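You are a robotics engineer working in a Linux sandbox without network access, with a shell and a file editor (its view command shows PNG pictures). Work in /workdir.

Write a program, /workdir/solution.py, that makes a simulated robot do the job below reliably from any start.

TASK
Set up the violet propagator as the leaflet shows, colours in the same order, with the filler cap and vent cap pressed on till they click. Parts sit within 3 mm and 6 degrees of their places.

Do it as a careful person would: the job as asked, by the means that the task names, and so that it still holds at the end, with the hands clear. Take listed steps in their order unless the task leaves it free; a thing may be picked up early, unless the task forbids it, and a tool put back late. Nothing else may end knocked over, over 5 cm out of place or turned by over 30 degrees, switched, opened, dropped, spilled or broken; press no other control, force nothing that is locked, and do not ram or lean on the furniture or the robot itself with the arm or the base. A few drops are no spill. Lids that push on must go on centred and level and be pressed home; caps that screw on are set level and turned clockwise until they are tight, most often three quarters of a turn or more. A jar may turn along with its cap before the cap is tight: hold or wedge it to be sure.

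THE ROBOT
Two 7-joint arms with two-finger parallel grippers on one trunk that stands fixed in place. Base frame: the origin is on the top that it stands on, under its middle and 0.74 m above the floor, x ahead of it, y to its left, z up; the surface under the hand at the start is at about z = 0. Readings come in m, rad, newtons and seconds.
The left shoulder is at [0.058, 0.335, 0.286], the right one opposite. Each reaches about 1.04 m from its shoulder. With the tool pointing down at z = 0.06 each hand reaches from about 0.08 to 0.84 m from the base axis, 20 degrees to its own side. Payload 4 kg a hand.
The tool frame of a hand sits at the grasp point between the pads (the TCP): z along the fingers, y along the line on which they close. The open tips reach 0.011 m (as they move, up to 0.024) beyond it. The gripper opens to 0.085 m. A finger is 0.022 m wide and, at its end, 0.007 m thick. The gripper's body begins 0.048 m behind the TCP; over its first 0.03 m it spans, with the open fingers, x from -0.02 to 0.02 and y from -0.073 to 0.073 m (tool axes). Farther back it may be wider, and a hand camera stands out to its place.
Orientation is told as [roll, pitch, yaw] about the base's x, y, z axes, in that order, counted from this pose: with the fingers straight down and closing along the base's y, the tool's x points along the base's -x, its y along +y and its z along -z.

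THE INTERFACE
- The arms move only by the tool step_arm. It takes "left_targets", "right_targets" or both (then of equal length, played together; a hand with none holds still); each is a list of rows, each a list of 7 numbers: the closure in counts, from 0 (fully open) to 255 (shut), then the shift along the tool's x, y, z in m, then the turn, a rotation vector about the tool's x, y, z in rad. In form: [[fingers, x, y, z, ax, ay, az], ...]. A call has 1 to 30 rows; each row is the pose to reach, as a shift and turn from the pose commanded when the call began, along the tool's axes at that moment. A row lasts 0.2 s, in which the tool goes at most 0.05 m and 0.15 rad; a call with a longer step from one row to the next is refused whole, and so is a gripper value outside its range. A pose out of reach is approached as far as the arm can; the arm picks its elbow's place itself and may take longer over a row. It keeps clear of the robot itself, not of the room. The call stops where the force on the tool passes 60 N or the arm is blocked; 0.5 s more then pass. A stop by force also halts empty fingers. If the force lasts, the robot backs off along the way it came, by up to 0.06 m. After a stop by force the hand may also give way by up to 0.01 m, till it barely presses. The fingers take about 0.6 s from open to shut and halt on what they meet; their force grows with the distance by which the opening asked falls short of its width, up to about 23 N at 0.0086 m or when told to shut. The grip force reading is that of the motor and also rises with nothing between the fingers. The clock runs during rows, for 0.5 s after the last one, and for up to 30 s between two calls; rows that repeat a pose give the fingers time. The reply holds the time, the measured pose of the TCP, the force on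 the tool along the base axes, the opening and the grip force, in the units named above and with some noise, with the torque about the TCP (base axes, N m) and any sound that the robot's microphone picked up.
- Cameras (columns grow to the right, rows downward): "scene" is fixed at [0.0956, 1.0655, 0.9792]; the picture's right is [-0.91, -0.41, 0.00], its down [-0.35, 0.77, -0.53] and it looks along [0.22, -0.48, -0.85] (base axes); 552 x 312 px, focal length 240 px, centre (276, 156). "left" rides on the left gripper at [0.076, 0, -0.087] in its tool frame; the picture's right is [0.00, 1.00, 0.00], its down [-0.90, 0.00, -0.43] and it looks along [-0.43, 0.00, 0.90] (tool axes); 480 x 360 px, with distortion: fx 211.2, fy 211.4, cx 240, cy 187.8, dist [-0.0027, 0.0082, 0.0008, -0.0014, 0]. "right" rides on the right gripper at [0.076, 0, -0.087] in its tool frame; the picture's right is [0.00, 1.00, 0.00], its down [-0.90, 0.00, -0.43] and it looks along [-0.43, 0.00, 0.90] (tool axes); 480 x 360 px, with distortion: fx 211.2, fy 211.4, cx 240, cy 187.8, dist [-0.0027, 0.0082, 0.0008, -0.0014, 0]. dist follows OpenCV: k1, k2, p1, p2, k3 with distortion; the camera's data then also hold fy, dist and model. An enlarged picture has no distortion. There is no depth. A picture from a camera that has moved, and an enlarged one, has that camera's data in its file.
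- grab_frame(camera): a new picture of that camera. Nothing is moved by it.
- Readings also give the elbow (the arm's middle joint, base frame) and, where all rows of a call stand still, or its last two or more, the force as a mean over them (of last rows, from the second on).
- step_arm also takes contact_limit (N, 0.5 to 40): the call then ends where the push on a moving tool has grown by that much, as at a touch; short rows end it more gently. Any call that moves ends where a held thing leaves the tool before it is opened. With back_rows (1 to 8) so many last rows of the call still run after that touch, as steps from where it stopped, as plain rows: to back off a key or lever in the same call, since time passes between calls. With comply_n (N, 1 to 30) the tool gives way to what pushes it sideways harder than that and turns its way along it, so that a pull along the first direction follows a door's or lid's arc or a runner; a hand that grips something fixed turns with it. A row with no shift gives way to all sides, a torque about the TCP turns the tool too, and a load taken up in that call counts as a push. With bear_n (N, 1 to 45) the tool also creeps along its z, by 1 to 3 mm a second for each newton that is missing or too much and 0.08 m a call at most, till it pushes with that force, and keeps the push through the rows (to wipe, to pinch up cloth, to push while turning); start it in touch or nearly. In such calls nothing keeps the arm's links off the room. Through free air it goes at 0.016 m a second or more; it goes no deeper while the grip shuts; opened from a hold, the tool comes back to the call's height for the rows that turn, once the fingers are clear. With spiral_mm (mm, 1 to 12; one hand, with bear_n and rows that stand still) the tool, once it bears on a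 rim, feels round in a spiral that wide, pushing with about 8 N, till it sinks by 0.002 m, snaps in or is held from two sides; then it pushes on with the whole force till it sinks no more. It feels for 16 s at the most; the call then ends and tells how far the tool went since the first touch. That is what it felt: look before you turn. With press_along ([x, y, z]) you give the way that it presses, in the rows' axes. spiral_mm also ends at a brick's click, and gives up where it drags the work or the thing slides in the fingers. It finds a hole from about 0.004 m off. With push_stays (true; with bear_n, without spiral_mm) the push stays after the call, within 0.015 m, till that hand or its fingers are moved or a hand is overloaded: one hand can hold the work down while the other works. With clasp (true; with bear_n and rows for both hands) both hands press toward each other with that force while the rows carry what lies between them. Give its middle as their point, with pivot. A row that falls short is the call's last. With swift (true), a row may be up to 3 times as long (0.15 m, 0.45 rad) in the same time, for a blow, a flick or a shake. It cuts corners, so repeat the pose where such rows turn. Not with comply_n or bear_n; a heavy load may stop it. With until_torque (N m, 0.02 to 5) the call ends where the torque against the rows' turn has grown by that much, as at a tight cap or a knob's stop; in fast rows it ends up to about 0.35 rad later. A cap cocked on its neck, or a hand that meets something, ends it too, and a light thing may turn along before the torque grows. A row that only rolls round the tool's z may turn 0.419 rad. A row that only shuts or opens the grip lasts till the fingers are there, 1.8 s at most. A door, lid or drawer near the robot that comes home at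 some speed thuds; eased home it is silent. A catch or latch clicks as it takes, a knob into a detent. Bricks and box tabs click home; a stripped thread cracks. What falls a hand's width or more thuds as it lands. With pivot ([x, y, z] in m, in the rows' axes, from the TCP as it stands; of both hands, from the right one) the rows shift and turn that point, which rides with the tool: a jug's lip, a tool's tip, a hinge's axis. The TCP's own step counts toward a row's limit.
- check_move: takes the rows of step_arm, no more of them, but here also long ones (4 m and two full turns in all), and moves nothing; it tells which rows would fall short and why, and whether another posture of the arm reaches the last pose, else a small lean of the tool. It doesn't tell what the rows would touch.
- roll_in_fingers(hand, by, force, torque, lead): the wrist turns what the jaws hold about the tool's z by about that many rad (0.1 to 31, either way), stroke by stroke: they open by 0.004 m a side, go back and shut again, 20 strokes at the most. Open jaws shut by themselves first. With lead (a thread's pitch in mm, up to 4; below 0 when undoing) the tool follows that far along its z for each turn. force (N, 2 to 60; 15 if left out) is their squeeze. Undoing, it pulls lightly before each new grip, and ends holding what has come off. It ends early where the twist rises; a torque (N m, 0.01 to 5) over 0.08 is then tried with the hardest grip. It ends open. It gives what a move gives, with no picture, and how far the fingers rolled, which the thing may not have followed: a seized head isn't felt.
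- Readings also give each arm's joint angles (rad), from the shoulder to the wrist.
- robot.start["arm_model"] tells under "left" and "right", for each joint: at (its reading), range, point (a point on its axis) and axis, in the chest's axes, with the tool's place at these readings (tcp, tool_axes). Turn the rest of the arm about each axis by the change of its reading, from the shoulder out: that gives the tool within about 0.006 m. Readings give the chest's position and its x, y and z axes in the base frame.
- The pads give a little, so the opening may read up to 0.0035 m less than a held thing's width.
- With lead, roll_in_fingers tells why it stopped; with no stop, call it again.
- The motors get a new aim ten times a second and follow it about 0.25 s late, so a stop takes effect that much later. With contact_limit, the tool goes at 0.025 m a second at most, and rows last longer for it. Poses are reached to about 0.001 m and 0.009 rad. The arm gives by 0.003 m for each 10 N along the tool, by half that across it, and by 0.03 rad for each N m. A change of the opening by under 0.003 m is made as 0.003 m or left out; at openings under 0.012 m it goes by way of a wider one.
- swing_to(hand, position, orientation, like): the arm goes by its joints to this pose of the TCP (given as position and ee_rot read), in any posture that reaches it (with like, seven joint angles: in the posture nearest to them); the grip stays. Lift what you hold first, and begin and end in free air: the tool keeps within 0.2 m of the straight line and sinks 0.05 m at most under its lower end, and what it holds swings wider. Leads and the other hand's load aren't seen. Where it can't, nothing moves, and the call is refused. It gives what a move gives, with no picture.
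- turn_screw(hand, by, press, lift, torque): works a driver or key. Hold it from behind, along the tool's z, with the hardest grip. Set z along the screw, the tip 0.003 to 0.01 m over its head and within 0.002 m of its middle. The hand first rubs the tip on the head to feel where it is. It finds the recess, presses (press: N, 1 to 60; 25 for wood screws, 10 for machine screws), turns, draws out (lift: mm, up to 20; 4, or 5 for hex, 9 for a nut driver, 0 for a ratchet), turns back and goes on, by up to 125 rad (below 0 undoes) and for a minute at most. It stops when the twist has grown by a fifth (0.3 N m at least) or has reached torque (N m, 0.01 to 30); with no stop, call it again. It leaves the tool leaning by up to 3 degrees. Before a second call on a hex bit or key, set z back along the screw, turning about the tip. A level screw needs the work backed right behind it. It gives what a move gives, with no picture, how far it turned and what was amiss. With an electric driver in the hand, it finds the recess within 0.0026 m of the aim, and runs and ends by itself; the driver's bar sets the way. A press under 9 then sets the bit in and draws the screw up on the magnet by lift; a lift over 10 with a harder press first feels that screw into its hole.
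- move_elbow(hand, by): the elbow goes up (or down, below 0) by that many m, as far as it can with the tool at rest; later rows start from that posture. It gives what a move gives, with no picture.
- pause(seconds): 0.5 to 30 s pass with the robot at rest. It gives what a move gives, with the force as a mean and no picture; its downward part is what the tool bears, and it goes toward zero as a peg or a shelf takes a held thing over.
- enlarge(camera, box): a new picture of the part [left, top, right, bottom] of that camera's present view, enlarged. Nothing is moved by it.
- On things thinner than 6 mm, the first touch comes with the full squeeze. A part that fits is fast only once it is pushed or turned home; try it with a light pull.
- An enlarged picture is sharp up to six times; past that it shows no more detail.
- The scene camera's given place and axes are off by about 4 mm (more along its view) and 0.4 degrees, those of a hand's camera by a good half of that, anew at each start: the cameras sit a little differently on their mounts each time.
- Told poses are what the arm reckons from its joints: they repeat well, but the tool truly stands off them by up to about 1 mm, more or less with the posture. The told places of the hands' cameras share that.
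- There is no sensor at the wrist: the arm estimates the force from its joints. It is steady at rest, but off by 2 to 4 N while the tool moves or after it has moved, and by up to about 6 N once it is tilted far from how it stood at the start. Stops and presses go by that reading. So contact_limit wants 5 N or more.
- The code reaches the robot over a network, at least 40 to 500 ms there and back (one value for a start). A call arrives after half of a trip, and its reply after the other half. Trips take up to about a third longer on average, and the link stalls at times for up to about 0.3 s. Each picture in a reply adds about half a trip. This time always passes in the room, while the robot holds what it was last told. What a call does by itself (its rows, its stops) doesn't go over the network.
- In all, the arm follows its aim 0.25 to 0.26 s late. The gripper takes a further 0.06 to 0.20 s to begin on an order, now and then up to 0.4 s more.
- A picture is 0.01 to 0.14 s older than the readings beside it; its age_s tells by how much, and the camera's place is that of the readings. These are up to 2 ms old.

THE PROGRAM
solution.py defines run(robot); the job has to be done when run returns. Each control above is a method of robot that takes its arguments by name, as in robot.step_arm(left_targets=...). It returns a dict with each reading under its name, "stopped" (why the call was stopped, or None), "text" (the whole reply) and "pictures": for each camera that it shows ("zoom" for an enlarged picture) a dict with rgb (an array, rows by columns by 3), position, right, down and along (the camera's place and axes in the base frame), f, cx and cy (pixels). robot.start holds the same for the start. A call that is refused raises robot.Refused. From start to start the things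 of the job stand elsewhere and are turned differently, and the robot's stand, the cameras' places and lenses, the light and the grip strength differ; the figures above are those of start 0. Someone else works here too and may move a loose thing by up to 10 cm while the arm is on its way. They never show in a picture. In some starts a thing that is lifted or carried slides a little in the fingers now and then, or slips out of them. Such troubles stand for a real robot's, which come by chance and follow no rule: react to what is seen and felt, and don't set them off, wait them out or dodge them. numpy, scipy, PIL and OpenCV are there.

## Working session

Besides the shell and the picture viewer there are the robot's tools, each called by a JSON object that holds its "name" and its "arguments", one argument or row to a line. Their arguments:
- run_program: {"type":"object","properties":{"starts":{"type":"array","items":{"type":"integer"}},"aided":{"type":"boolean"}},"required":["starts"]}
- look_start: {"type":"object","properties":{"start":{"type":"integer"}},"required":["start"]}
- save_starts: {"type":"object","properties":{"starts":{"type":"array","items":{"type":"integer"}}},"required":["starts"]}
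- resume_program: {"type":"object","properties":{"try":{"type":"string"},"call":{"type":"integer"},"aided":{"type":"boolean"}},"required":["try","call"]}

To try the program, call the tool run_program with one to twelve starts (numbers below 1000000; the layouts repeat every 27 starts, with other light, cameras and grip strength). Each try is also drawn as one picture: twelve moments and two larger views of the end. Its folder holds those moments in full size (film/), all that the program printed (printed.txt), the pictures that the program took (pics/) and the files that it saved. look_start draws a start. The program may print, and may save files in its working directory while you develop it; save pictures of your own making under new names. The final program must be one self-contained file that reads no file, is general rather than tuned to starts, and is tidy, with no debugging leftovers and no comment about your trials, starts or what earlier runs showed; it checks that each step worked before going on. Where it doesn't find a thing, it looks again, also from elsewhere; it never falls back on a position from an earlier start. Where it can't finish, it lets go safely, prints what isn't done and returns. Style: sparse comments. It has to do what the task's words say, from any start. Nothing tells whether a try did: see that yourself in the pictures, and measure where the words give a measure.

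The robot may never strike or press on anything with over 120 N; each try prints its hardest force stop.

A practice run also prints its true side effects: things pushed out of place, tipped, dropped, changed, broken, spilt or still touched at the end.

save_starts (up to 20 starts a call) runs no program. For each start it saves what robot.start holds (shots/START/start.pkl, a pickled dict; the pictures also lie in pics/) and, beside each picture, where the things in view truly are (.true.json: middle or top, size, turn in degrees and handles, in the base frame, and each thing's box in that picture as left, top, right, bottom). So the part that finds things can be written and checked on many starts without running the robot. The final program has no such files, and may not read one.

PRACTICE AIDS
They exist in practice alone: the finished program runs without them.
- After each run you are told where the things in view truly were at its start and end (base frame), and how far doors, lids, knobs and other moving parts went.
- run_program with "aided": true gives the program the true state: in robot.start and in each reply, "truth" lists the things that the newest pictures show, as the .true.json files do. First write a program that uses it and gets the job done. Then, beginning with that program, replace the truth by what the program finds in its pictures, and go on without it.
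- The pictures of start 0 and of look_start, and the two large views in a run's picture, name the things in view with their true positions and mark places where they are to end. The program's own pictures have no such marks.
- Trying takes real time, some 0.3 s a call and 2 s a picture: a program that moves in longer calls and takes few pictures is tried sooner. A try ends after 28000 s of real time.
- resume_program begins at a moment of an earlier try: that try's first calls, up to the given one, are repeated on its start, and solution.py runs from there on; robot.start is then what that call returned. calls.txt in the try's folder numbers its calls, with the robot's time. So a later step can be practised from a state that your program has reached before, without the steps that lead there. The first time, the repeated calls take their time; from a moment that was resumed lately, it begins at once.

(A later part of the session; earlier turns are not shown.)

```bash
cd /workdir; cat src/a_base.py src/b_arm.py
```

```text
"""Sets up the violet propagator: holder, pots, labels, filler cap, dome, vent cap.

The hand cameras find the parts by colour and then fit their measured shapes to the
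edges in the picture. Every part is measured again in the fingers, over its place and
after it is let go. Lengths are metres unless they are scaled by MM.
"""
import itertools
from dataclasses import dataclass
from functools import cache, cached_property

import cv2
import numpy as np
from scipy.linalg import block_diag
from scipy.optimize import linear_sum_assignment
from scipy.sparse.csgraph import dijkstra
from scipy.spatial import ConvexHull
from scipy.spatial.distance import cdist
from scipy.spatial.transform import Rotation

MM = 1e-3
UP = np.array([0.0, 0.0, 1.0])
TOOL_DOWN = np.diag([-1.0, 1.0, -1.0])
inv = np.linalg.inv
norm = np.linalg.norm


class Trouble(Exception):
    """A step did not work and has to be taken up again."""


# ---------------------------------------------------------------- geometry

def wrap(angle):
    return (angle + np.pi) % (2 * np.pi) - np.pi


def turn(vector):
    return cv2.Rodrigues(np.array(vector, float))[0]


def turn_of(matrix):
    return Rotation.from_matrix(matrix[:3, :3]).as_rotvec()


def frame(position=(0, 0, 0), rotation=np.eye(3)):
    pose = np.eye(4)
    pose[:3, :3], pose[:3, 3] = rotation, position
    return pose


def twist(step):
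    return frame(step[:3], turn(step[3:]))


def flat(x, y, z=0.0, yaw=0.0):
    return frame((x, y, z), turn(UP * yaw))


def tool(position, yaw, pitch=0.0):
    """A tool pose; a positive pitch points the fingers toward the camera's side."""
    return frame(position, turn(UP * yaw) @ turn((0, pitch, 0)) @ TOOL_DOWN)


def shifted(pose, by):
    return frame(by) @ pose


def apply(pose, points):
    return np.asarray(points) @ pose[:3, :3].T + pose[:3, 3]


def yaw_of(pose):
    return np.arctan2(-pose[0, 1], pose[1, 1])


def tilt_of(pose):
    return np.arccos(np.clip(pose[2, 2], -1, 1))


def gap(a, b):
    return norm(a[:3, 3] - b[:3, 3])


# ---------------------------------------------------------------- shapes

def rect(x, y, half_x, half_y, z):
    return np.array([[x + i * half_x, y + j * half_y, z]
                     for i, j in ((-1, -1), (1, -1), (1, 1), (-1, 1))]) * MM


def ring(x, y, radius, z):
    angle = np.arange(32) * np.pi / 16
    return np.c_[x + radius * np.cos(angle), y + radius * np.sin(angle), np.full(32, z)] * MM


class Solid:
    """A convex body between two outlines."""

    def __init__(self, low, high):
        n = len(low)
        i = np.arange(n)
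        j = (i + 1) % n
        self.corners = v = np.vstack([low, high])
        normals = np.vstack([np.cross(v[j] - v[i], v[i + n] - v[i]),
                             np.cross(v[1] - v[0], v[n // 2] - v[0]),
                             np.cross(v[n + 1] - v[n], v[n + n // 2] - v[n])])
        on_face = np.vstack([low, low[:1], high[:1]])
        normals /= norm(normals, axis=1)[:, None]
        self.normals = normals * np.sign(np.sum(normals * (on_face - v.mean(0)), 1))[:, None]
        self.offsets = np.sum(self.normals * on_face, 1)
        self.outward = np.sign(v - v.mean(0))
        # Per edge: its two corners and its two faces.
        self.edges = np.vstack([np.c_[i, j, i, np.full(n, n)],
                                np.c_[i + n, j + n, i, np.full(n, n + 1)],
                                np.c_[j, j + n, i, j]])

    def surface(self, step):
        low, high = self.corners.min(0), self.corners.max(0)
        axes = [np.linspace(a, b, int((b - a) / step) + 2) for a, b in zip(low, high)]
        grid = np.stack(np.meshgrid(*axes), -1).reshape(-1, 3)
        depths = grid @ self.normals.T - self.offsets
        depth = depths.max(1)
        return (grid - self.normals[depths.argmax(1)] * depth[:, None])[(depth < 1e-6) & (depth > -0.9 * step)]

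    def hides(self, eye, points, grow):
        rate = (points - eye) @ self.normals.T
        cross = (self.offsets + grow - self.normals @ eye) / np.where(rate == 0, 1e-12, rate)
        return np.where(rate < 0, cross, 0).max(1) < np.where(rate >= 0, cross, 1).min(1)


def box(x, y, half_x, half_y, low, high):
    return Solid(rect(x, y, half_x, half_y, low), rect(x, y, half_x, half_y, high))


def cone(x, y, low_radius, low, high_radius, high):
    return Solid(ring(x, y, low_radius, low), ring(x, y, high_radius, high))


class Shape:
    """Solids, with lines drawn on their upper faces and patches of another colour."""

    def __init__(self, solids, lines=(), patches=(), bulk=None, glass=(), cover=None):
        self.solids, self.glass, self.patches = list(solids), list(glass), list(patches)
        self.bulk = list(bulk or self.solids + self.glass)
        self.cover = list(cover or self.solids)
        rows = [np.hstack([s.corners[s.edges[:, 0]], s.corners[s.edges[:, 1]],
                           s.normals[s.edges[:, 2]], s.normals[s.edges[:, 3]]])
                for s in self.solids + self.glass]
        for line in list(lines) + self.patches:
            up = np.tile(UP, (len(line), 1))
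            rows.append(np.hstack([line, np.roll(line, -1, 0), up, -up]))
        self.start, self.end, self.face_a, self.face_b = np.hsplit(np.vstack(rows), 4)
        corners = np.vstack([s.corners for s in self.solids + self.glass])
        self.corners = corners[ConvexHull(corners).vertices]
        self.low, self.high = corners.min(0), corners.max(0)
        self.middle, self.length = (self.low + self.high) / 2, max(self.high - self.low)
        self.skin = np.vstack([s.surface(self.length / 30) for s in self.bulk])
        self.surface = np.vstack([s.surface(self.length / 25) for s in self.solids])

    def edge_points(self, eye, step):
        """Points on the edges that face eye, with the edges' directions."""
        sight = eye - self.start
        front_a, front_b = np.sum(self.face_a * sight, 1) > 0, np.sum(self.face_b * sight, 1) > 0
        crease = np.sum(self.face_a * self.face_b, 1) < 0.9
        shown = np.flatnonzero((front_a != front_b) | (front_a & front_b & crease))
        span = (self.end - self.start)[shown]
        count = np.maximum(1, np.round(norm(span, axis=1) / step)).astype(int)
        part = np.concatenate([(np.arange(n) + 0.5) / n for n in count])
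        span = np.repeat(span, count, 0)
        points = np.repeat(self.start[shown], count, 0) + span * part[:, None]
        return points, span / norm(span, axis=1)[:, None]


# The kit, in mm. The trough's white plate and the holder's slots are on their -y sides.
ORDER = ("pink", "blue", "yellow", "purple")
PLACES_X, STAND_X = (-118, -48, 48, 118), (-60, -20, 20, 60)
HOLE_Y, SLOT_Y, FILLER_Y = 14, -36.1, -34

WALLS = ([box(0, y, 168, 1.4, 0, 48) for y in (-58.6, 58.6)]
         + [box(x, 0, 1.4, 60, 0, 48) for x in (-166.6, 166.6)])
TROUGH = Shape([box(0, 0, 168, 60, 0, 48)], [rect(0, 0, 165.5, 57.4, 48)], bulk=WALLS, cover=WALLS)
HOLDER = Shape([box(0, 0, 159, 50.9, 36.5, 40), box(0, 14, 3.8, 17.6, 40, 67.8),
                cone(0, FILLER_Y, 8, 40, 8, 46.7), cone(0, FILLER_Y, 8, 46.7, 6.9, 48.3)]
               + [box(x, SLOT_Y, 9.5, 4.6, 40, 52.1) for x in PLACES_X],
               [ring(0, FILLER_Y, 4.4, 48.3)] + [rect(x, SLOT_Y, 6.6, 1.6, 52.1) for x in PLACES_X],
               [ring(x, HOLE_Y, 23.8, 40) for x in PLACES_X],
               bulk=[box(0, 0, 159, 51, 0, 40), box(0, 14, 4, 18, 40, 68)]
               + [box(x, SLOT_Y, 9.5, 4.6, 40, 52) for x in PLACES_X])
PLANTED = [cone(0, 0, 18.1, 0, 23, 33), cone(0, 0, 26, 33, 26, 48), cone(0, 0, 22, 48, 22, 74)]
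POT = Shape(PLANTED[:2], patches=[ring(0, 0, 24.4, 48)], bulk=PLANTED, cover=PLANTED)
LABEL = Shape([Solid(rect(0, 0, 4, 1, 0), rect(0, 0, 6, 1, 2.5)),
               box(0, 0, 6, 1, 2.5, 24), box(0, 0, 13, 1, 24, 44)])
ROW = Shape([box(x, 0, 13, 1.5, 24, 44) for x in STAND_X])
STAND = Shape([box(0, 0, 80, 20, 0, 8)] + [box(x, 0, 11, 5.5, 8, 22) for x in STAND_X])
FILLER = Shape([cone(0, 0, 11.8, 0, 11.8, 14.6), cone(0, 0, 11.8, 14.6, 10.5, 16)])
VENT = Shape([cone(0, 0, 19, 0, 19, 12), cone(0, 0, 19, 12, 18, 13)])
NECK = Shape([cone(0, 0, 17, 75.3, 17, 87.3), cone(0, 0, 14.5, 87.3, 14.5, 93.8),
              cone(0, 0, 14.5, 93.8, 13, 95.3)], [ring(0, 0, 10.9, 95.3)])
DOME = Shape(NECK.solids, [ring(0, 0, 10.9, 95.3)],
             glass=[box(0, 0, 164, 56, 0, 2),
                    Solid(rect(0, 0, 162, 54.9, 4), rect(0, 0, 159.8, 52.1, 73.5))])
LEAN = np.tan(0.468)


def sheet(half):
    """A leaflet with its prop, from the middle of its foot."""
    return Solid(rect(0, 96.5, half / MM, 96.5, 0), rect(0, 163, half / MM, 30, 265))


# ---------------------------------------------------------------- the hand

MOUNT = frame((0.076, 0, -0.0874), np.array([[0, -0.9024, -0.431], [1, 0, 0], [0, -0.431, 0.9024]]))
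OPEN = 85.2 * MM
MAST = [cone(0, 0, 70, 0, 70, 120), cone(0, 0, 40, 120, 40, 1200)]


def tip_reach(width):
    """How far the finger tips stand beyond the TCP."""
    return min(24, np.sqrt(57.1 ** 2 - (width / MM / 2 - 4.9) ** 2) - 32) * MM


@cache
def hand_solids(width):
    """The gripper, open by width in mm, in the tool frame; the first nine show in its own camera."""
    half, tip = width / 2, tip_reach(width * MM) / MM
    finger = [(11, half, half + 6.5, tip - 37, tip), (13.5, half + 6, half + 12, tip - 37, tip - 7),
              (18, half, half + 14, tip - 60, tip - 36), (15, half, half + 30, tip - 62, tip - 41)]
    solids = [box(0, side * (inner + outer) / 2, x, (outer - inner) / 2, back, front)
              for x, inner, outer, back, front in finger for side in (-1, 1)]
    return solids + [box(0, 0, 20, 60 + 0.3 * half, -95, -48), box(0, 0, 15, half / 2 + 48, -60, max(-47, tip - 60)),
                     box(0, 0, 38, 42, -170, -95), box(-43, 0, 14, 20, -116, -76),
                     box(81, 0, 21, 17, -118, -79), box(57, 0, 27, 47, -168, -138)]


@cache
def hand_points(width):
    return np.vstack([solid.surface((3 if k < 4 else 7) * MM) for k, solid in enumerate(hand_solids(width))])


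# ---------------------------------------------------------------- the arms

class Kinematics:
    UPPER, FORE, HAND = 0.4208, 0.3143, 0.3095

    def __init__(self, model, chest):
        self.rest, self.range = np.array(model["at"]), np.array(model["range"])
        self.points, self.axes = np.array(model["point"]) + chest, np.array(model["axis"])
        self.axes /= norm(self.axes, axis=1)[:, None]
        rotation = Rotation.from_matrix(np.array(model["tool_axes"]).T).as_matrix()
        self.tcp = frame(np.array(model["tcp"]) + chest, rotation)
        self.side = -np.sign(self.axes[0, 2])
        self.shoulder = np.r_[self.points[0, :2], self.points[1, 2]]

    def forward(self, joints):
        """The tool's pose, with a point on and the axis of each joint."""
        rotation, shift, points, axes = np.eye(3), np.zeros(3), [], []
        for point, axis, angle in zip(self.points, self.axes, joints - self.rest):
            points.append(rotation @ point + shift)
            axes.append(rotation @ axis)
            step = turn(axes[-1] * angle)
            rotation, shift = step @ rotation, step @ (shift - points[-1]) + points[-1]
        return frame(shift, rotation) @ self.tcp, np.array(points), np.array(axes)

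    def posture(self, pose, margin=0.05):
        """Joint angles that reach pose with the elbow up, or None."""
        finger = pose[:3, 2]
        wrist = pose[:3, 3] - finger * self.HAND - self.shoulder
        far = norm(wrist)
        if not 0.24 < far < self.UPPER + self.FORE - 0.008:
            return None
        joints = np.zeros(7)
        joints[0] = -self.side * np.arctan2(wrist[1], wrist[0])
        joints[1] = np.arccos(wrist[2] / far) - np.arccos(
            (far ** 2 + self.UPPER ** 2 - self.FORE ** 2) / (2 * far * self.UPPER))
        joints[3] = np.arccos((far ** 2 - self.UPPER ** 2 - self.FORE ** 2) / (2 * self.UPPER * self.FORE))
        axes = self.forward(joints)[2]
        fore = axes[4] * self.side
        roll = np.arctan2(finger @ axes[5], finger @ np.cross(axes[5], fore))
        bend = np.arccos(np.clip(finger @ fore, -1, 1))
        if abs(roll) > np.pi / 2:
            roll, bend = wrap(roll + np.pi), -bend
        joints[4:6] = roll * self.side, bend
        now, _, axes = self.forward(joints)
        joints[6] = np.arctan2(np.cross(now[:3, 0], pose[:3, 0]) @ axes[6], now[:3, 0] @ pose[:3, 0])
        free = [0, 1, 3, 4, 5, 6]
        for _ in range(12):
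            now, points, axes = self.forward(joints)
            error = np.r_[pose[:3, 3] - now[:3, 3], 0.3 * turn_of(pose @ inv(now))]
            if norm(error) < 1 * MM:
                joints = wrap(joints)
                inside = (joints > self.range[:, 0] + margin) & (joints < self.range[:, 1] - margin)
                return joints if inside.all() else None
            slope = np.vstack([np.cross(axes, now[:3, 3] - points).T, 0.3 * axes.T])[:, free]
            joints[free] += np.linalg.solve(slope.T @ slope + 1e-4 * np.eye(6), slope.T @ error)
        return None

    def spine(self, joints):
        """Points along the links, from the foot to the hand."""
        pose, points, _ = self.forward(joints)
        knots = [self.shoulder * (1, 1, 0), self.shoulder, points[3], points[5],
                 pose[:3, 3] - 0.15 * pose[:3, 2]]
        return np.vstack([np.linspace(a, b, 10) for a, b in zip(knots, knots[1:])])

    def bearing(self, position):
        return np.arctan2(position[1] - self.shoulder[1], position[0] - self.shoulder[0])

    def around(self, bearing, radius, z):
        return np.r_[self.shoulder[:2] + radius * np.array([np.cos(bearing), np.sin(bearing)]), z]


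class Arm:
    def __init__(self, robot, name):
        self.robot, self.name = robot, name
        self.kin = Kinematics(robot.start["arm_model"][name], np.array(robot.start["chest position"]))
        self.camera, self.closure = Camera(), 0
        self.held = self.grip = None
        self.note(robot.start)

    def note(self, reply):
        rotation = Rotation.from_euler("xyz", reply[f"{self.name}_ee_rot"]).as_matrix()
        self.pose = frame(reply[f"{self.name}_position"], rotation @ TOOL_DOWN)
        self.joints = np.array(reply[f"{self.name}_joint angles"])
        self.width = reply[f"{self.name}_gripper_width"]
        self.force = np.array(reply[f"{self.name}_wrist_force"])
        self.stopped, self.text = reply["stopped"], reply["text"]

    def call(self, control, **arguments):
        try:
            self.note(getattr(self.robot, control)(**arguments))
        except self.robot.Refused as refusal:
            raise Trouble(f"a move of the {self.name} arm was refused: {refusal}") from None

    def step(self, delta, pace=0.02, rest=0, **options):
        """Moves straight by delta, given in the tool's axes, at most pace a row."""
        way = np.r_[delta[:3, 3], turn_of(delta)]
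        count = int(np.clip(np.ceil(max(norm(way[:3]) / pace, norm(way[3:]) / 0.07)), 1, 30 - rest))
        rows = [[self.closure, *map(float, way * min(k / count, 1))] for k in range(1, count + rest + 1)]
        self.call("step_arm", **{f"{self.name}_targets": rows}, **options)
        if self.stopped and not options:
            raise Trouble(f"the {self.name} arm was stopped: {self.stopped}")

    def go(self, pose, pace=0.02, **options):
        self.step(inv(self.pose) @ pose, pace, **options)

    def rise(self, by, pace=0.02, **options):
        self.go(shifted(self.pose, UP * by), pace, **options)

    def swing(self, pose, joints):
        angles = Rotation.from_matrix(pose[:3, :3] @ TOOL_DOWN).as_euler("xyz")
        self.call("swing_to", hand=self.name, position=pose[:3, 3].tolist(), orientation=angles.tolist(),
                  like=joints.tolist())
        if self.stopped:
            raise Trouble(f"the {self.name} arm was stopped: {self.stopped}")

    def open_to(self, width):
        closure = round(np.interp(width / MM, (0, 4.4, 18.4, 52.4, 85.1), (255, 240, 200, 100, 0)))
        if closure != self.closure:
            self.closure = closure
            self.step(np.eye(4), rest=1)

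    def look(self, points=None):
        """A picture from the hand's camera, enlarged about the points if there are any."""
        region = [0, 0, 480, 360]
        if points is not None:
            local = apply(inv(self.pose @ MOUNT @ self.camera.fix), points)
            pixels = np.clip(local[:, :2] / np.maximum(local[:, 2:], 0.02) * 211 + (240, 188), 0, (480, 360))
            half = np.clip(np.max((np.ptp(pixels, axis=0) / 2 + 12) / (4, 3)), 10, 60) * np.array([4, 3])
            middle = np.clip((pixels.min(0) + pixels.max(0)) / 2, half, (480, 360) - half)
            region = [int(round(x)) for x in (*(middle - half), *(middle + half))]
        return View(self.robot.enlarge(camera=self.name, box=region)["pictures"]["zoom"], self.camera, self.width)

    def body(self, joints, width=85):
        """A few points that stand for the arm and its hand."""
        pose = self.kin.forward(joints)[0]
        return np.vstack([self.kin.spine(joints), apply(pose, [(0, 0, -0.02), (0, 0, -0.08), (0.06, 0, -0.11)])])
```

```bash
cd /workdir; cat src/c_sight.py src/e_room.py
```

```text
# ---------------------------------------------------------------- pictures

# Colours as log(red / green) and log(blue / green), counted from those of the table.
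PALETTE = (("wood", 0, 0), ("wood", 0.1, -0.2), ("grey", -0.13, 0.22), ("grey", -0.18, 0.36),
           ("green", -0.45, -0.03), ("green", -0.5, -0.45), ("green", -0.65, 0.15),
           ("blue", -0.38, 0.6), ("blue", -0.55, 0.9), ("purple", 0.2, 0.66), ("purple", 0.38, 1.0),
           ("pink", 0.27, 0.32), ("pink", 0.5, 0.45), ("red", 0.58, 0.03), ("red", 1.0, 0.15),
           ("yellow", 0.05, -0.7))


def camera_pose(picture):
    axes = np.column_stack([picture["right"], picture["down"], picture["along"]])
    return frame(picture["position"], Rotation.from_matrix(axes).as_matrix())


class Camera:
    """What has been learnt about a hand's camera: its seat and the table's colour in it."""

    def __init__(self):
        self.fix, self.table, self.calibrated = np.eye(4), None, False

    def learn_table(self, views, spots):
        tints = np.vstack([v.at(v.tint, spots[v.shows(spots)]) for v in views])
        self.table = np.median(tints[tints[:, 0] - tints[:, 2] > 0.15], 0)


class View:
    def __init__(self, picture, camera, width):
        rgb = np.asarray(picture["rgb"], np.float32)
        self.camera, self.size = camera, np.array(rgb.shape[1::-1])
        self.f, self.centre = picture["f"], np.array([picture["cx"], picture["cy"]]) - 0.5
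        self.told = camera_pose(picture)
        self.tool = self.told @ inv(MOUNT)
        self.hand = hand_solids(round(width / MM))[:9]
        self.tint = np.log(cv2.GaussianBlur(rgb, (0, 0), 0.5 + self.f / 1200) + 3)
        self.tone = cv2.GaussianBlur(np.sqrt(rgb + 4), (0, 0), 1.0)

    @property
    def pose(self):
        return self.told @ self.camera.fix

    @property
    def eye(self):
        return self.pose[:3, 3]

    @cached_property
    def open(self):
        return ~self.paint(self.hand, self.tool, 3 * MM)

    @cached_property
    def colours(self):
        tint = self.tint - self.camera.table
        red, blue = tint[..., 0] - tint[..., 1], tint[..., 2] - tint[..., 1]
        nearest = np.argmin([(red - r) ** 2 + (blue - b) ** 2 for _, r, b in PALETTE], 0)
        names = np.array([entry[0] for entry in PALETTE])
        masks = {name: (names == name)[nearest] for name in names}
        masks["label"] = np.any([masks[name] for name in ORDER], 0)
        light = tint.mean(2)
        masks["white"] = masks["grey"] & (light > -0.35)
        masks["grey"] &= light < -0.1
        return masks

    def project(self, points):
        pose = self.pose
        local = (points - pose[:3, 3]) @ pose[:3, :3]
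        return local[..., :2] / np.maximum(local[..., 2:], 5 * MM) * self.f + self.centre

    def ground(self, pixels, z):
        rays = np.c_[(pixels - self.centre) / self.f, np.ones(len(pixels))] @ self.pose[:3, :3].T
        return self.eye + rays * (z - self.eye[2]) / np.minimum(rays[:, 2:], -0.05)

    def at(self, image, points):
        column, row = np.round(self.project(points)).astype(int).T
        return image[row, column]

    def frames(self, points, border=4):
        pixels = self.project(points)
        return ((pixels > border) & (pixels < self.size - 1 - border)).all(-1)

    def shows(self, points, things=()):
        """Which points lie in the picture with neither the hand nor things before them."""
        shown = self.frames(points)
        for solids, pose, grow in [(self.hand, self.tool, 1.5 * MM)] + list(things):
            back = inv(pose)
            eye = apply(back, self.eye)
            for solid in solids:
                shown[shown] = ~solid.hides(eye, apply(back, points[shown]), grow)
        return shown

    def paint(self, solids, pose, grow=0.0):
        mask = np.zeros(self.size[::-1], np.uint8)
        for solid in solids:
            self.fill(mask, apply(pose, solid.corners + grow * solid.outward), 1)
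        return mask > 0

    def fill(self, mask, corners, value):
        pixels = np.round(np.clip(self.project(corners), -2e4, 2e4) * 8).astype(np.int32)
        cv2.fillConvexPoly(mask, cv2.convexHull(pixels), value, shift=3)

    def edges_near(self, pixels, across, reach):
        """For each pixel, the offset along across of the likeliest edge, and its strength."""
        steps = np.arange(-reach - 2, reach + 3)
        line = pixels[:, None] + across[:, None] * steps[:, None]
        along = (across[:, ::-1] * (-1, 1))[:, None]
        profile = sum(cv2.remap(self.tone, (line + along * side).astype(np.float32), None,
                                cv2.INTER_LINEAR, borderMode=cv2.BORDER_REPLICATE)
                      for side in (-2.5, 0, 2.5)) / 3
        slope = norm(profile[:, 2:] - profile[:, :-2], axis=2)
        before, here, after, steps = slope[:, :-2], slope[:, 1:-1], slope[:, 2:], steps[2:-2]
        score = here * ((here >= before) & (here > after)) * np.exp(-0.5 * (steps / (0.6 * reach)) ** 2)
        best = np.arange(len(pixels)), score.argmax(1)
        fine = 0.5 * (before - after)[best] / np.minimum((before - 2 * here + after)[best], -1e-6)
        return steps[best[1]] + np.clip(fine, -0.5, 0.5), here[best] * (score[best] > 0)


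# ---------------------------------------------------------------- fitting shapes

class Fit:
    """A shape's pose, moved till its edges lie on those in the pictures.

    give tells how far it may stray from rest, along and about the three axes.
    """

    def __init__(self, shape, pose, give, blockers=(), rest=None, axes=np.eye(3)):
        self.shape, self.pose, self.blockers = shape, pose, list(blockers)
        self.rest = pose if rest is None else rest
        axes = np.kron(np.eye(2), axes)
        self.firmness = axes / np.array(give, float) ** 2 @ axes.T
        self.support, self.colour, self.score = 0.0, 1.0, 0.0

    def measure(self, view, reach):
        """Misfits in m with their weights, and their slopes for the shape and for the camera."""
        distance = norm(apply(self.pose, self.shape.middle) - view.eye)
        step = max(4 * distance / view.f, 0.8 * MM)
        points, along = self.shape.edge_points(apply(inv(self.pose), view.eye), step)
        points, along = apply(self.pose, points), along @ self.pose[:3, :3].T
        shown = view.shows(points, [(self.shape.solids, self.pose, -0.1 * MM)] + self.blockers)
        if shown.sum() < 6:
            return None
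        points, along = points[shown], along[shown]
        local = apply(inv(view.pose), points)
        plane = np.cross(local, along @ view.pose[:3, :3])
        plane /= norm(plane[:, :2], axis=1)[:, None] + 1e-12
        pixel = local[:, 2] / view.f
        span = max(2, int(np.ceil(reach / np.median(pixel))))
        offset, strength = view.edges_near(view.project(points), plane[:, :2], span)
        normal = plane @ view.pose[:3, :3].T
        lever = points - apply(self.pose, self.shape.middle)
        return (offset * pixel, np.clip(2 * strength - 0.5, 0, 1), np.maximum(0.5 * pixel, 0.15 * MM),
                np.c_[normal, np.cross(lever, normal)], -np.c_[plane, np.cross(local, plane)])

    def strayed(self):
        middle = self.shape.middle
        return np.r_[apply(self.pose, middle) - apply(self.rest, middle), turn_of(self.pose @ inv(self.rest))]

    def move(self, step):
        middle = frame(apply(self.pose, self.shape.middle))
        self.pose = middle @ twist(step) @ inv(middle) @ self.pose


def settle(fits, views, reach, camera=None):
    """Runs the fits on the views; with camera, its seat on the hand is fitted too."""
    count = 6 * len(fits) + 6
    seat = np.repeat([3 * MM, 0.006], 3) if camera else np.full(6, 1e-9)
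    firmness = block_diag(*[fit.firmness for fit in fits], np.diag(1 / seat ** 2))
    for reach in list(np.geomspace(reach, 0.6 * MM, 5)) + [0.6 * MM]:
        rows = []
        for (k, fit), view in itertools.product(enumerate(fits), views):
            found = fit.measure(view, reach)
            if found:
                misfit, weight, blur, by_shape, by_camera = found
                slope = np.zeros((len(misfit), count))
                slope[:, 6 * k:6 * k + 6], slope[:, -6:] = by_shape, by_camera
                share = np.full(len(misfit), min(1, 60 / len(misfit)))
                rows.append((misfit, weight, blur, share, slope, np.full(len(misfit), k)))
        if not rows:
            return fits
        misfit, weight, blur, share, slope, owner = map(np.concatenate, zip(*rows))
        off = np.concatenate([fit.strayed() for fit in fits]
                             + [np.r_[camera.fix[:3, 3], turn_of(camera.fix)] if camera else np.zeros(6)])
        step, scale = np.zeros(count), np.maximum(reach / 2.5, 1.5 * blur)
        for _ in range(8):
            trust = weight * share / (1 + ((misfit - slope @ step) / scale) ** 2) ** 2 / blur ** 2
            step = np.linalg.solve(slope.T @ (slope * trust[:, None]) + firmness,
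                                   slope.T @ (trust * misfit) - firmness @ off)
        close = (np.abs(misfit - slope @ step) < 2.5 * blur) & (weight > 0.2)
        for k, fit in enumerate(fits):
            fit.move(step[6 * k:6 * k + 6])
            fit.support = np.sum(close[owner == k]) / max(np.sum(owner == k), 20)
        if camera:
            camera.fix = camera.fix @ twist(step[-6:])
    return fits


def overlap(shape, colour, pose, views, ignored):
    """How well the shape's outline covers its colour, from 0 to 1."""
    both = either = 0
    for view, skip in zip(views, ignored):
        if not view.frames(apply(pose, shape.corners)).any():
            continue
        mask = np.zeros(view.size[::-1], np.uint8)
        view.fill(mask, apply(pose, shape.corners + 9 * MM * np.sign(shape.corners - shape.middle)), 1)
        x, y, w, h = cv2.boundingRect(mask)
        for solid in shape.solids:
            view.fill(mask, apply(pose, solid.corners), 2)
        for patch in shape.patches:
            if apply(inv(pose), view.eye)[2] > patch[0, 2]:
                view.fill(mask, apply(pose, patch), 1)
        window = np.s_[y:y + h, x:x + w]
        mask, match = mask[window] * ~skip[window], view.colours[colour][window]
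        both += np.sum((mask == 2) & match)
        either += np.sum((mask == 2) | ((mask == 1) & match))
    return both / (either + 10)


def climb(score, pose, stride, swing):
    """Shifts and turns pose on the table while its score grows."""
    best = score(pose)
    while stride > 1.2 * MM:
        tries = [shifted(pose, stride * way) for way in np.array([[1, 0, 0], [-1, 0, 0], [0, 1, 0], [0, -1, 0]])]
        if swing:
            tries += [frame(pose[:3, 3], turn(UP * way * stride * swing) @ pose[:3, :3]) for way in (1, -1)]
        scores = [score(other) for other in tries]
        if max(scores) > best:
            best, pose = max(scores), tries[np.argmax(scores)]
        else:
            stride /= 2
    return best, pose


def blobs(view, mask, z):
    """Patches of a mask as they lie at height z: middle, direction and length."""
    mask = (mask & view.open).astype(np.uint8)
    count, labels = cv2.connectedComponents(cv2.dilate(mask, np.ones((3, 3), np.uint8)))
    labels *= mask
    for k in np.flatnonzero(np.bincount(labels.ravel(), minlength=count)[1:] >= 5) + 1:
        points = view.ground(np.argwhere(labels == k)[:, ::-1], z)[:, :2]
        middle, sides, angle = cv2.minAreaRect(points.astype(np.float32))
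        yield np.array(middle), np.radians(angle + 90 * (sides[1] > sides[0])), max(sides)


# ---------------------------------------------------------------- keeping clear

class Room:
    """What one arm has to keep clear of, as maps of heights with ever wider margins."""

    CORNER, CELLS = np.array([-0.8, -1.2]), (2000, 2800)
    COSTS = {25: 0.0, 15: 0.1, 8: 0.4, 4: 1.0, 1: 3.0}

    def __init__(self, scene, arm, other, left_out=()):
        self.arm, self.other, self.dice = arm, other.body(other.joints), np.random.default_rng(0)
        blocks = [apply(thing.pose, solid.corners) for thing in scene.others(*left_out) for solid in thing.shape.bulk]
        blocks += [apply(pose, rect(0, 97 + z * LEAN / 2, half / MM, 97 - z * LEAN / 2, z + 12))
                   for pose, half in scene.leaflets for z in range(0, 265, 12)]
        blocks += [ring(*spot / MM, 20, 135) for spot in scene.clutter]
        self.walls = ConvexHull(np.vstack([block[:, :2] for block in blocks] + scene.visited)).equations
        blocks += [solid.corners for solid in MAST]
        blocks += [ring(*each.kin.shoulder[:2] / MM, 50, 340) for each in (arm, other)]
        outlines = sorted(((int(np.ceil(block[:, 2].max() / MM)), cv2.convexHull(self.cells(block)[:, ::-1].copy()))
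                           for block in blocks), key=lambda entry: entry[0])
        self.heights = {}
        for margin in (55, *self.COSTS):
            self.heights[margin] = heights = np.zeros(self.CELLS, np.int16)
            for top, outline in outlines:
                cv2.fillConvexPoly(heights, outline, top)
                cv2.polylines(heights, [outline], True, top, 2 * margin)

    def cells(self, points):
        return np.clip(np.round((points[:, :2] - self.CORNER) / MM), 0, np.array(self.CELLS) - 1).astype(np.int32)

    def free(self, points, margin, upward=1.0):
        i, j = self.cells(points).T
        return bool(np.all(points[:, 2] / MM - margin * upward > self.heights[margin][i, j]))

    def outside(self, points):
        """How far the points stand out of the space that is known to have no wall in it."""
        return max(0.0, (points[:, :2] @ self.walls[:, :2].T + self.walls[:, 2]).max())

    def arm_free(self, joints):
        body = self.arm.body(joints)
        return (norm(body[:, :2], axis=1).min() > 0.1 and cdist(body, self.other).min() > 0.125
                and self.free(body[24:-3], 55))

    def rate(self, pose, widths, lift):
        """The cost of having the hand at pose and straight above it, with the joint angles."""
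        cost = 0.0
        for width in widths:
            hand = hand_points(round(width / MM))
            upward = np.clip((hand[:, 2].max() - hand[:, 2] - 0.01) / 0.05, 0, 1)
            points = apply(pose, hand)
            cost = max(cost, next((c for m, c in self.COSTS.items() if self.free(points, m, upward)), np.inf))
        outside = self.outside(points[::20])
        if cost == np.inf or outside > 0.12:
            return np.inf, None
        postures = []
        for height in (0, lift):
            postures.append(self.arm.kin.posture(shifted(pose, UP * height)))
            if postures[-1] is None or not self.arm_free(postures[-1]):
                return np.inf, None
        spare = np.min(np.abs(np.array(postures)[:, :, None] - self.arm.kin.range))
        return cost + 20 * outside + 8 * max(0, 0.25 - spare) + 3 * max(0, 0.7 - postures[1][3]), postures[0]

    def passable(self, start, end, margin):
        arm = self.arm
        points = hand_points(round(arm.width / MM))[::2]
        if arm.held:
            points = np.vstack([points, apply(arm.grip, arm.held.shape.skin[::2])])
        count = int(np.max(np.abs(end - start) * (50, 50, 40, 40, 25, 25, 15)) * (15 / margin) ** 0.5) + 1
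        for part in self.dice.permutation(np.linspace(0, 1, count + 1)):
            joints = start + part * (end - start)
            pose = arm.kin.forward(joints)[0]
            world = apply(pose, points)
            if (not self.free(world, margin) or self.outside(world[::20]) > 0.13 or not self.arm_free(joints)
                    or arm.held and tilt_of(pose @ arm.grip @ inv(arm.pose @ arm.grip)) > 0.4):
                return False
        return True

    def waypoint(self, start, end):
        """A posture somewhere between two others, or None."""
        arm = self.arm
        along, turned = (arm.kin.forward(start + part * (end - start))[0] for part in self.dice.uniform(-0.1, 1.1, 2))
        if arm.held:
            turned = flat(0, 0, 0, yaw_of(turned) - yaw_of(arm.pose)) @ arm.pose
        bearing = arm.kin.bearing(along[:3, 3]) + self.dice.normal(0, 0.2)
        position = arm.kin.around(bearing, self.dice.uniform(0.14, 0.66), self.dice.uniform(0.12, 0.42))
        return arm.kin.posture(frame(position, turned[:3, :3]))

    def route(self, goal):
        """Postures that lead from over the hand's place to over the goal."""
        arm, ends = self.arm, []
        for pose in (arm.pose, goal):
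            lifted = [(rise, arm.kin.posture(shifted(pose, UP * rise), 0.02)) for rise in (0, 0.03, 0.06, 0.1, 0.16, 0.24)]
            ends.append([(rise, joints) for rise, joints in lifted if joints is not None])
        ends[0] = [(0, arm.joints)] + [entry for entry in ends[0] if entry[0]]
        for margin, extra in ((15, 0), (15, 100), (8, 250), (4, 250)) if ends[1] else ():
            entries = ends[0] + ends[1] + [(0, self.waypoint(arm.joints, ends[1][0][1])) for _ in range(extra)]
            role = [0] * len(ends[0]) + [1] * len(ends[1]) + [2] * extra
            kept = [k for k, (_, joints) in enumerate(entries) if joints is not None and self.passable(joints, joints, margin)]
            nodes = np.array([entries[k][1] for k in kept]).reshape(-1, 7)
            costs = np.full((len(kept) + 2,) * 2, np.inf)
            costs[:-2, :-2] = cdist(nodes, nodes, w=(1, 4, 1, 1, 0.5, 0.5, 0.3)) + 0.3
            for node, k in enumerate(kept):
                if role[k] < 2:
                    costs[node, role[k] - 2] = costs[role[k] - 2, node] = 0.01 + 6 * entries[k][0]
            checked = set()
            for _ in range(400):
                before = dijkstra(costs, indices=len(kept), return_predecessors=True)[1]
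                if before[-1] < 0:
                    break
                path = [before[-1]]
                while before[path[0]] != len(kept):
                    path.insert(0, before[path[0]])
                for a, b in zip(path, path[1:]):
                    if (a, b) not in checked and not self.passable(nodes[a], nodes[b], margin):
                        costs[a, b] = costs[b, a] = np.inf
                        break
                    checked.add((a, b))
                else:
                    return entries[kept[path[0]]][0], nodes[path]
        raise Trouble(f"the {arm.name} arm finds no free way")

    def travel(self, goal):
        arm = self.arm
        rise, knots = self.route(goal)
        if rise:
            arm.rise(rise)
        for start, end in zip(knots, knots[1:]):
            hops = int(np.max(np.abs(end - start) / (0.8, 0.8, 1.5, 1.2, 1.5, 1.5, 2.6))) + 1
            for joints in np.linspace(start, end, hops + 1)[1:]:
                arm.swing(arm.kin.forward(joints)[0], joints)
        if gap(arm.pose, goal) > 4 * MM:
            arm.go(goal)

    def viewpoint(self, point, distance, dislike=lambda pose: 0):
        """A free pose of the tool that aims the camera at point."""
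        options = []
        for yaw, pitch in itertools.product(np.arange(16) * np.pi / 8, (-0.3, 0, 0.25, 0.5, 0.75, 1.0)):
            pose = tool((0, 0, 0), yaw, pitch)
            pose[:3, 3] = point - apply(pose @ MOUNT, (0, -0.15 * distance, distance))
            cost, joints = self.rate(pose, [self.arm.width], 0.02)
            if cost < 0.5:
                options.append((cost + dislike(pose) + 0.15 * norm(joints - self.arm.joints), len(options), pose))
        if not options:
            raise Trouble(f"the {self.arm.name} arm finds no place to look from")
        return min(options)[2]
```

```bash
cd /workdir; cat src/d_scene.py
```

```text
# ---------------------------------------------------------------- the things on the table

STANDING = (0.02, 0.02, 1.5 * MM, 0.005, 0.005, 0.2)
ROUND, HALF_TURN = np.arange(24) * np.pi / 12, (0, np.pi)


@dataclass(eq=False)
class Thing:
    """A thing of the kit. Sizes are in mm, in its own frame, or in its support's for seat."""

    name: str
    shape: Shape
    colour: str = None
    alike: tuple = (0,)        # turns that make no difference to it
    foot: float = 0.0          # the height at which it stands at first
    pinch: tuple = None        # the lowest place for the finger tips
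    width: float = 0.0         # between the fingers
    grasps: tuple = (0,)       # turns of the hand
    support: str = None
    seat: tuple = None
    entry: float = 0.0         # the height over its seat at which it is about to touch
    clear: float = 0.0         # the height over its seat at which it passes over the rest
    play: tuple = (1, 1)       # how far off it may come down, along x and y
    press: float = 0.0         # newtons that take it home
    pose: np.ndarray = None
    rides: str = None          # the thing that it moves with

    @property
    def round(self):
        return self.alike is ROUND

    @property
    def middle(self):
        return apply(self.pose, self.shape.middle)

    @property
    def corners(self):
        return apply(self.pose, self.shape.corners)

    def grasp(self, yaw, pitch):
        """The tool's pose on it."""
        pose = tool((0, 0, 0), yaw, pitch)
        tips = np.array(self.pinch) * MM + UP * 10 * MM * abs(np.sin(pitch))
        return shifted(pose, tips - pose[:3, 2] * tip_reach(self.width * MM))


def kit():
    """The parts in the order in which the leaflet puts them together, the trough first."""
    things = [Thing("trough", TROUGH, "green", HALF_TURN),
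              Thing("holder", HOLDER, "grey", pinch=(0, 14, 45), width=7.6, grasps=(np.pi / 2, -np.pi / 2),
                    support="trough", seat=(0, 0, 3), entry=50, clear=70, play=(1, 1))]
    things += [Thing(f"{colour} pot", POT, colour, ROUND, pinch=(0, 0, 36), width=52,
                     support="holder", seat=(x, HOLE_Y, 7), entry=38, clear=55, play=(1.5, 1.5))
               for colour, x in zip(ORDER, PLACES_X)]
    things += [Thing(f"{colour} label", LABEL, colour, HALF_TURN, foot=8 * MM, pinch=(0, 0, 27), width=2,
                     support="holder", seat=(x, SLOT_Y, 40), entry=15, clear=35, play=(1, 0.3))
               for colour, x in zip(ORDER, PLACES_X)]
    return things + [
        Thing("filler cap", FILLER, "red", ROUND, pinch=(0, 0, 4), width=23.6,
              support="holder", seat=(0, FILLER_Y, 40), entry=12, clear=35, play=(0.5, 0.5), press=30),
        Thing("dome", DOME, None, HALF_TURN, pinch=(0, 0, 78), width=34, grasps=ROUND[:12],
              support="trough", seat=(0, 0, 41), entry=11, clear=68, play=(0.6, 0.6)),
        Thing("vent cap", VENT, "green", ROUND, pinch=(0, 0, 3), width=38,
              support="dome", seat=(0, 0, 87), entry=12, clear=30, play=(0.5, 0.5), press=30)]


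def colour_share(shape, colour, pose, views, blockers):
    """The share of a shape's visible surface that has its colour."""
    hits = []
    for view in views:
        eye = apply(inv(pose), view.eye)
        points = shape.surface
        for patch in shape.patches:
            centre = patch.mean(0)
            crossing = points + (eye - points) * ((centre[2] - points[:, 2]) / (eye[2] - points[:, 2]))[:, None]
            points = points[norm(crossing - centre, axis=1) > norm(patch[0] - centre)]
        points = apply(pose, points)
        points = points[view.shows(points, [(shape.solids, pose, -0.3 * MM)] + blockers)]
        hits += list(view.at(view.colours[colour], points))
    return np.sum(hits) / max(len(hits), 8)


def best_covers(shape, colour, starts, views, skip, turning):
    """Distinct poses at which the shape covers its colour best, with their scores."""
    def score(pose):
        return overlap(shape, colour, pose, views, skip)

    swing, kept = 3 / shape.length * turning, []
    found = [climb(score, pose, min(shape.length / 5, 0.03), swing)
             for pose in sorted(starts, key=score, reverse=True)[:8]]
    for value, pose in sorted(found, key=lambda entry: -entry[0]):
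        if all(gap(pose, other) > 0.01 or turning and np.cos(yaw_of(pose) - yaw_of(other)) < 0.9 for _, other in kept):
            kept.append((value, pose))
    return kept[:3]


def rim_search(views, skip, centre, radius, half_x, half_y):
    """Poses at which a pale outline of this size lies on the table, the best first."""
    cell = 3 * MM
    count = int(radius / cell)
    axis = np.arange(-count, count + 1) * cell
    grid = np.stack([*np.meshgrid(axis + centre[0], axis + centre[1]), np.full((len(axis),) * 2, cell / 2)], -1)
    total, weight = np.zeros((2, len(axis), len(axis)), np.float32)
    for view, hidden in zip(views, skip):
        pixels = view.project(grid).astype(np.float32)
        pale = cv2.remap(view.tint[..., 2] - view.tint[..., 0] * 0.8, pixels, None, cv2.INTER_LINEAR)
        ridge = cv2.morphologyEx(cv2.GaussianBlur(pale, (0, 0), 0.8), cv2.MORPH_TOPHAT, np.ones((7, 7)))
        shown = cv2.erode(cv2.remap(1 - hidden.astype(np.float32), pixels, None, cv2.INTER_NEAREST), np.ones((5, 5)))
        shown /= norm(grid - view.eye, axis=2) ** 3
        total += np.minimum(ridge, 0.15) * shown
        weight += shown
    ridge = total / (weight + 1e-6)
    ridge -= cv2.blur(ridge, (9, 9)) * (weight > 0)
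    a, b, found = round(half_x / cell), round(half_y / cell), []
    for degrees in range(0, 180, 2):
        rotation = cv2.getRotationMatrix2D((count, count), degrees, 1)
        turned = cv2.warpAffine(ridge, rotation, ridge.shape)
        long = cv2.dilate(cv2.blur(turned, (a, 1)), np.ones((3, 1)))
        short = cv2.dilate(cv2.blur(turned, (1, 2 * b)), np.ones((1, 3)))
        sides = [np.roll(long, (j * b, i * a // 2), (0, 1)) for i in (-1, 1) for j in (-1, 1)]
        sides += [np.roll(short, i * a, 1) for i in (-1, 1)]
        score = sum(np.sqrt(np.maximum(side, 0)) for side in sides)
        _, best, _, where = cv2.minMaxLoc(score)
        x, y = (cv2.invertAffineTransform(rotation) @ (*where, 1) - count) * cell + centre[:2]
        found.append((best, flat(x, y, 0, np.radians(degrees))))
    return sorted(found, key=lambda entry: -entry[0])


def raised_points(views):
    """Points above the table that two pictures agree on."""
    sift, features, points = cv2.SIFT_create(contrastThreshold=0.02), [], [np.zeros((0, 3))]
    for view in views:
        grey = cv2.normalize(view.tint.mean(2), None, 0, 255, cv2.NORM_MINMAX, cv2.CV_8U)
        spots, marks = sift.detectAndCompute(grey, view.open.astype(np.uint8))
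        if len(spots) > 2:
            rays = np.c_[(cv2.KeyPoint_convert(spots) - view.centre) / view.f, np.ones(len(spots))]
            features.append((view.eye, (rays / norm(rays, axis=1)[:, None]) @ view.pose[:3, :3].T, marks))
    for (eye_a, rays_a, marks_a), (eye_b, rays_b, marks_b) in itertools.combinations(features, 2):
        pairs = np.array([(m.queryIdx, m.trainIdx) for m, n in cv2.BFMatcher().knnMatch(marks_a, marks_b, 2)
                          if m.distance < 0.8 * n.distance], int).reshape(-1, 2)
        a, b = rays_a[pairs[:, 0]], rays_b[pairs[:, 1]]
        normal = np.cross(a, b)
        sine = norm(normal, axis=1) + 1e-9
        far = np.sum(np.cross(eye_b - eye_a, b) * normal, 1) / sine ** 2
        met = (np.abs(normal @ (eye_b - eye_a)) / sine < 4 * MM) & (sine > 0.12) & (far > 0.1) & (far < 1.0)
        points.append((eye_a + a * far[:, None])[met])
    points = np.vstack(points)
    return points[(points[:, 2] > 0.02) & (points[:, 2] < 0.28)]


def leaflets_among(points):
    """Leaning sheets through the points: the pose of each foot's middle, and its half width."""
    found = []
    while len(points) > 12:
        best = np.zeros(len(points), bool)
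        for yaw in np.radians(np.arange(360)):
            depth = points @ (-np.sin(yaw), np.cos(yaw), -LEAN)
            near = np.abs(depth[:, None] - depth[::1 + len(depth) // 60]) < 7 * MM
            if near.sum(0).max() > best.sum():
                best, best_yaw = near[:, near.sum(0).argmax()], yaw
        along = points @ (np.cos(best_yaw), np.sin(best_yaw), 0)
        window = best & (np.abs(along - along[best, None] - 0.2) < 0.21)
        best = window[window.sum(1).argmax()]
        if best.sum() < 12 or np.ptp(points[best, 2]) < 0.08:
            break
        depth = points @ (-np.sin(best_yaw), np.cos(best_yaw), -LEAN)
        slope, offset = np.polyfit(along[best], depth[best], 1)
        low, high = along[best].min(), along[best].max()
        middle = (low + high) / 2
        pose = flat(0, 0, 0, best_yaw) @ flat(middle, offset + slope * middle, 0, slope)
        found.append((pose, np.clip(0.41 - (high - low) / 2, 0.21, 0.26)))
        points = points[np.abs(apply(inv(pose), points)[:, 0]) > 0.25]
    return found


class Scene:
    def __init__(self):
        self.things = {thing.name: thing for thing in kit() + [Thing("stand", STAND, "wood")]}
        self.leaflets, self.clutter, self.visited = [], [], []

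    def __getitem__(self, name):
        return self.things[name]

    def others(self, *left_out):
        return [thing for thing in self.things.values() if thing.pose is not None and thing not in left_out]

    def seat(self, thing):
        return self[thing.support].pose @ flat(*np.array(thing.seat) * MM)

    def place(self, thing, pose):
        """Notes where a thing is, and so where those are that move with it."""
        if thing.rides:
            change = pose @ inv(thing.pose)
            for other in self.others(thing):
                if other.rides == thing.rides:
                    other.pose = change @ other.pose
        thing.pose = pose
        self.visited.append(thing.corners[:, :2])

    def blockers(self, thing, pose):
        return [(other.shape.cover, other.pose, 0.3 * MM) for other in self.others(thing)
                if gap(other.pose, pose) < (other.shape.length + thing.shape.length) / 2 + 0.12]

    def fit(self, thing, pose, views, reach, give=STANDING, **options):
        options.setdefault("rest", flat(*pose[:2, 3], thing.foot, yaw_of(pose)))
        fit = Fit(thing.shape, pose, give, self.blockers(thing, pose), **options)
        settle([fit], views, reach)
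        if thing.colour:
            fit.colour = colour_share(thing.shape, thing.colour, fit.pose, views, fit.blockers)
        fit.score = fit.support ** 3 * fit.colour ** 0.5
        return fit

    def taken(self, view, thing):
        """The pixels that the hand, a leaflet or another thing like this one accounts for."""
        mask = ~view.open
        for pose, half in self.leaflets:
            mask |= view.paint([sheet(half)], pose)
        for other in self.others(thing):
            if thing.colour in (other.colour, None) or other.shape is POT and thing.colour in ("green", "grey"):
                mask |= view.paint(other.shape.cover + other.shape.solids, other.pose, 3 * MM)
        return mask

    def search(self, thing, views, centre, radius):
        """Fits of a thing that stands within radius of centre, the likeliest first."""
        shape, skip = thing.shape, [self.taken(view, thing) for view in views]
        if shape is DOME:
            found = rim_search(views, skip, centre, radius + 0.18, 162 * MM, 54 * MM)[:1]
        else:
            starts, z = [], thing.foot + 0.75 * shape.high[2]
            for view, hidden in zip(views, skip):
                for middle, yaw, length in blobs(view, view.colours[thing.colour] & ~hidden, z):
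                    pose = flat(*middle, thing.foot, yaw)
                    if (0.25 < length / shape.length < 2.4 and norm(middle - centre[:2]) < radius + shape.length / 2
                            and all(gap(pose, other) > 8 * MM for other in starts)):
                        starts.append(pose)
            turns = {HOLDER: (0, np.pi), LABEL: (0, 1.05, 2.1)}.get(shape, (0,))
            starts = [pose @ flat(0, 0, 0, angle) for pose in starts for angle in turns]
            found = best_covers(shape, thing.colour, starts, views, skip, not thing.round)
        fits = []
        for score, pose in found:
            fits.append(self.fit(thing, pose, views, 6 * MM))
            fits[-1].score *= score
        return sorted(fits, key=lambda fit: -fit.score)

    def search_labels(self, views, centre, radius):
        """Finds the labels as the row in which their stand holds them."""
        skip, starts = [], []
        for view in views:
            skip.append(~view.open)
            for pot in self.others():
                if pot.shape is POT:
                    skip[-1] |= view.paint(POT.cover, pot.pose, 3 * MM)
            spots = [(colour, middle) for colour in ORDER
                     for middle, _, length in blobs(view, view.colours[colour] & ~skip[-1], 0.045)
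                     if length < 0.05 and norm(middle - centre[:2]) < radius]
            for (colour_a, a), (colour_b, b) in itertools.combinations(spots, 2):
                steps = round(norm(b - a) / 0.04)
                if 1 <= steps <= 3 and colour_a != colour_b:
                    pose = flat(*(a + b) / 2, 8 * MM, np.arctan2(*(b - a)[::-1]))
                    starts += [pose @ flat(0.04 * (k - (3 - steps) / 2), 0) for k in range(4 - steps)]
        best = 0.9
        for _, row in best_covers(ROW, "label", starts, views, skip, True):
            places = [row @ flat(x * MM, 0) for x in STAND_X]
            scores = np.sqrt([[overlap(LABEL, colour, place, views, skip) for place in places] for colour in ORDER])
            match = linear_sum_assignment(scores, maximize=True)
            if scores[match].sum() > best:
                best = scores[match].sum()
                for colour, k in zip(ORDER, match[1]):
                    self[f"{colour} label"].pose, self[f"{colour} label"].rides = places[k], "stand"
                self["stand"].pose, self["stand"].rides = shifted(row, -UP * 8 * MM), "stand"
        return best > 0.9

    def search_clutter(self, views, bases):
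        """Coloured things that are no part of the kit, as spots on the table."""
        spots = np.mgrid[-0.3:0.8:0.01, -0.6:1.3:0.01, 0.015:0.02].reshape(3, -1).T
        seen, strange = np.zeros((2, len(spots)))
        for view in views:
            known = ~view.open | view.paint(MAST + bases, np.eye(4))
            for pose, half in self.leaflets:
                known |= view.paint([sheet(half)], pose)
            for thing in self.others():
                known |= view.paint(thing.shape.cover + thing.shape.solids, thing.pose, 6 * MM)
            shown = view.frames(spots)
            shown[shown] = ~view.at(known, spots[shown])
            seen += shown
            strange[shown] += view.at(view.colours["yellow"] | view.colours["green"], spots[shown])
        self.clutter = list(spots[(strange > 0.5 * seen) & (strange > 1), :2])
```

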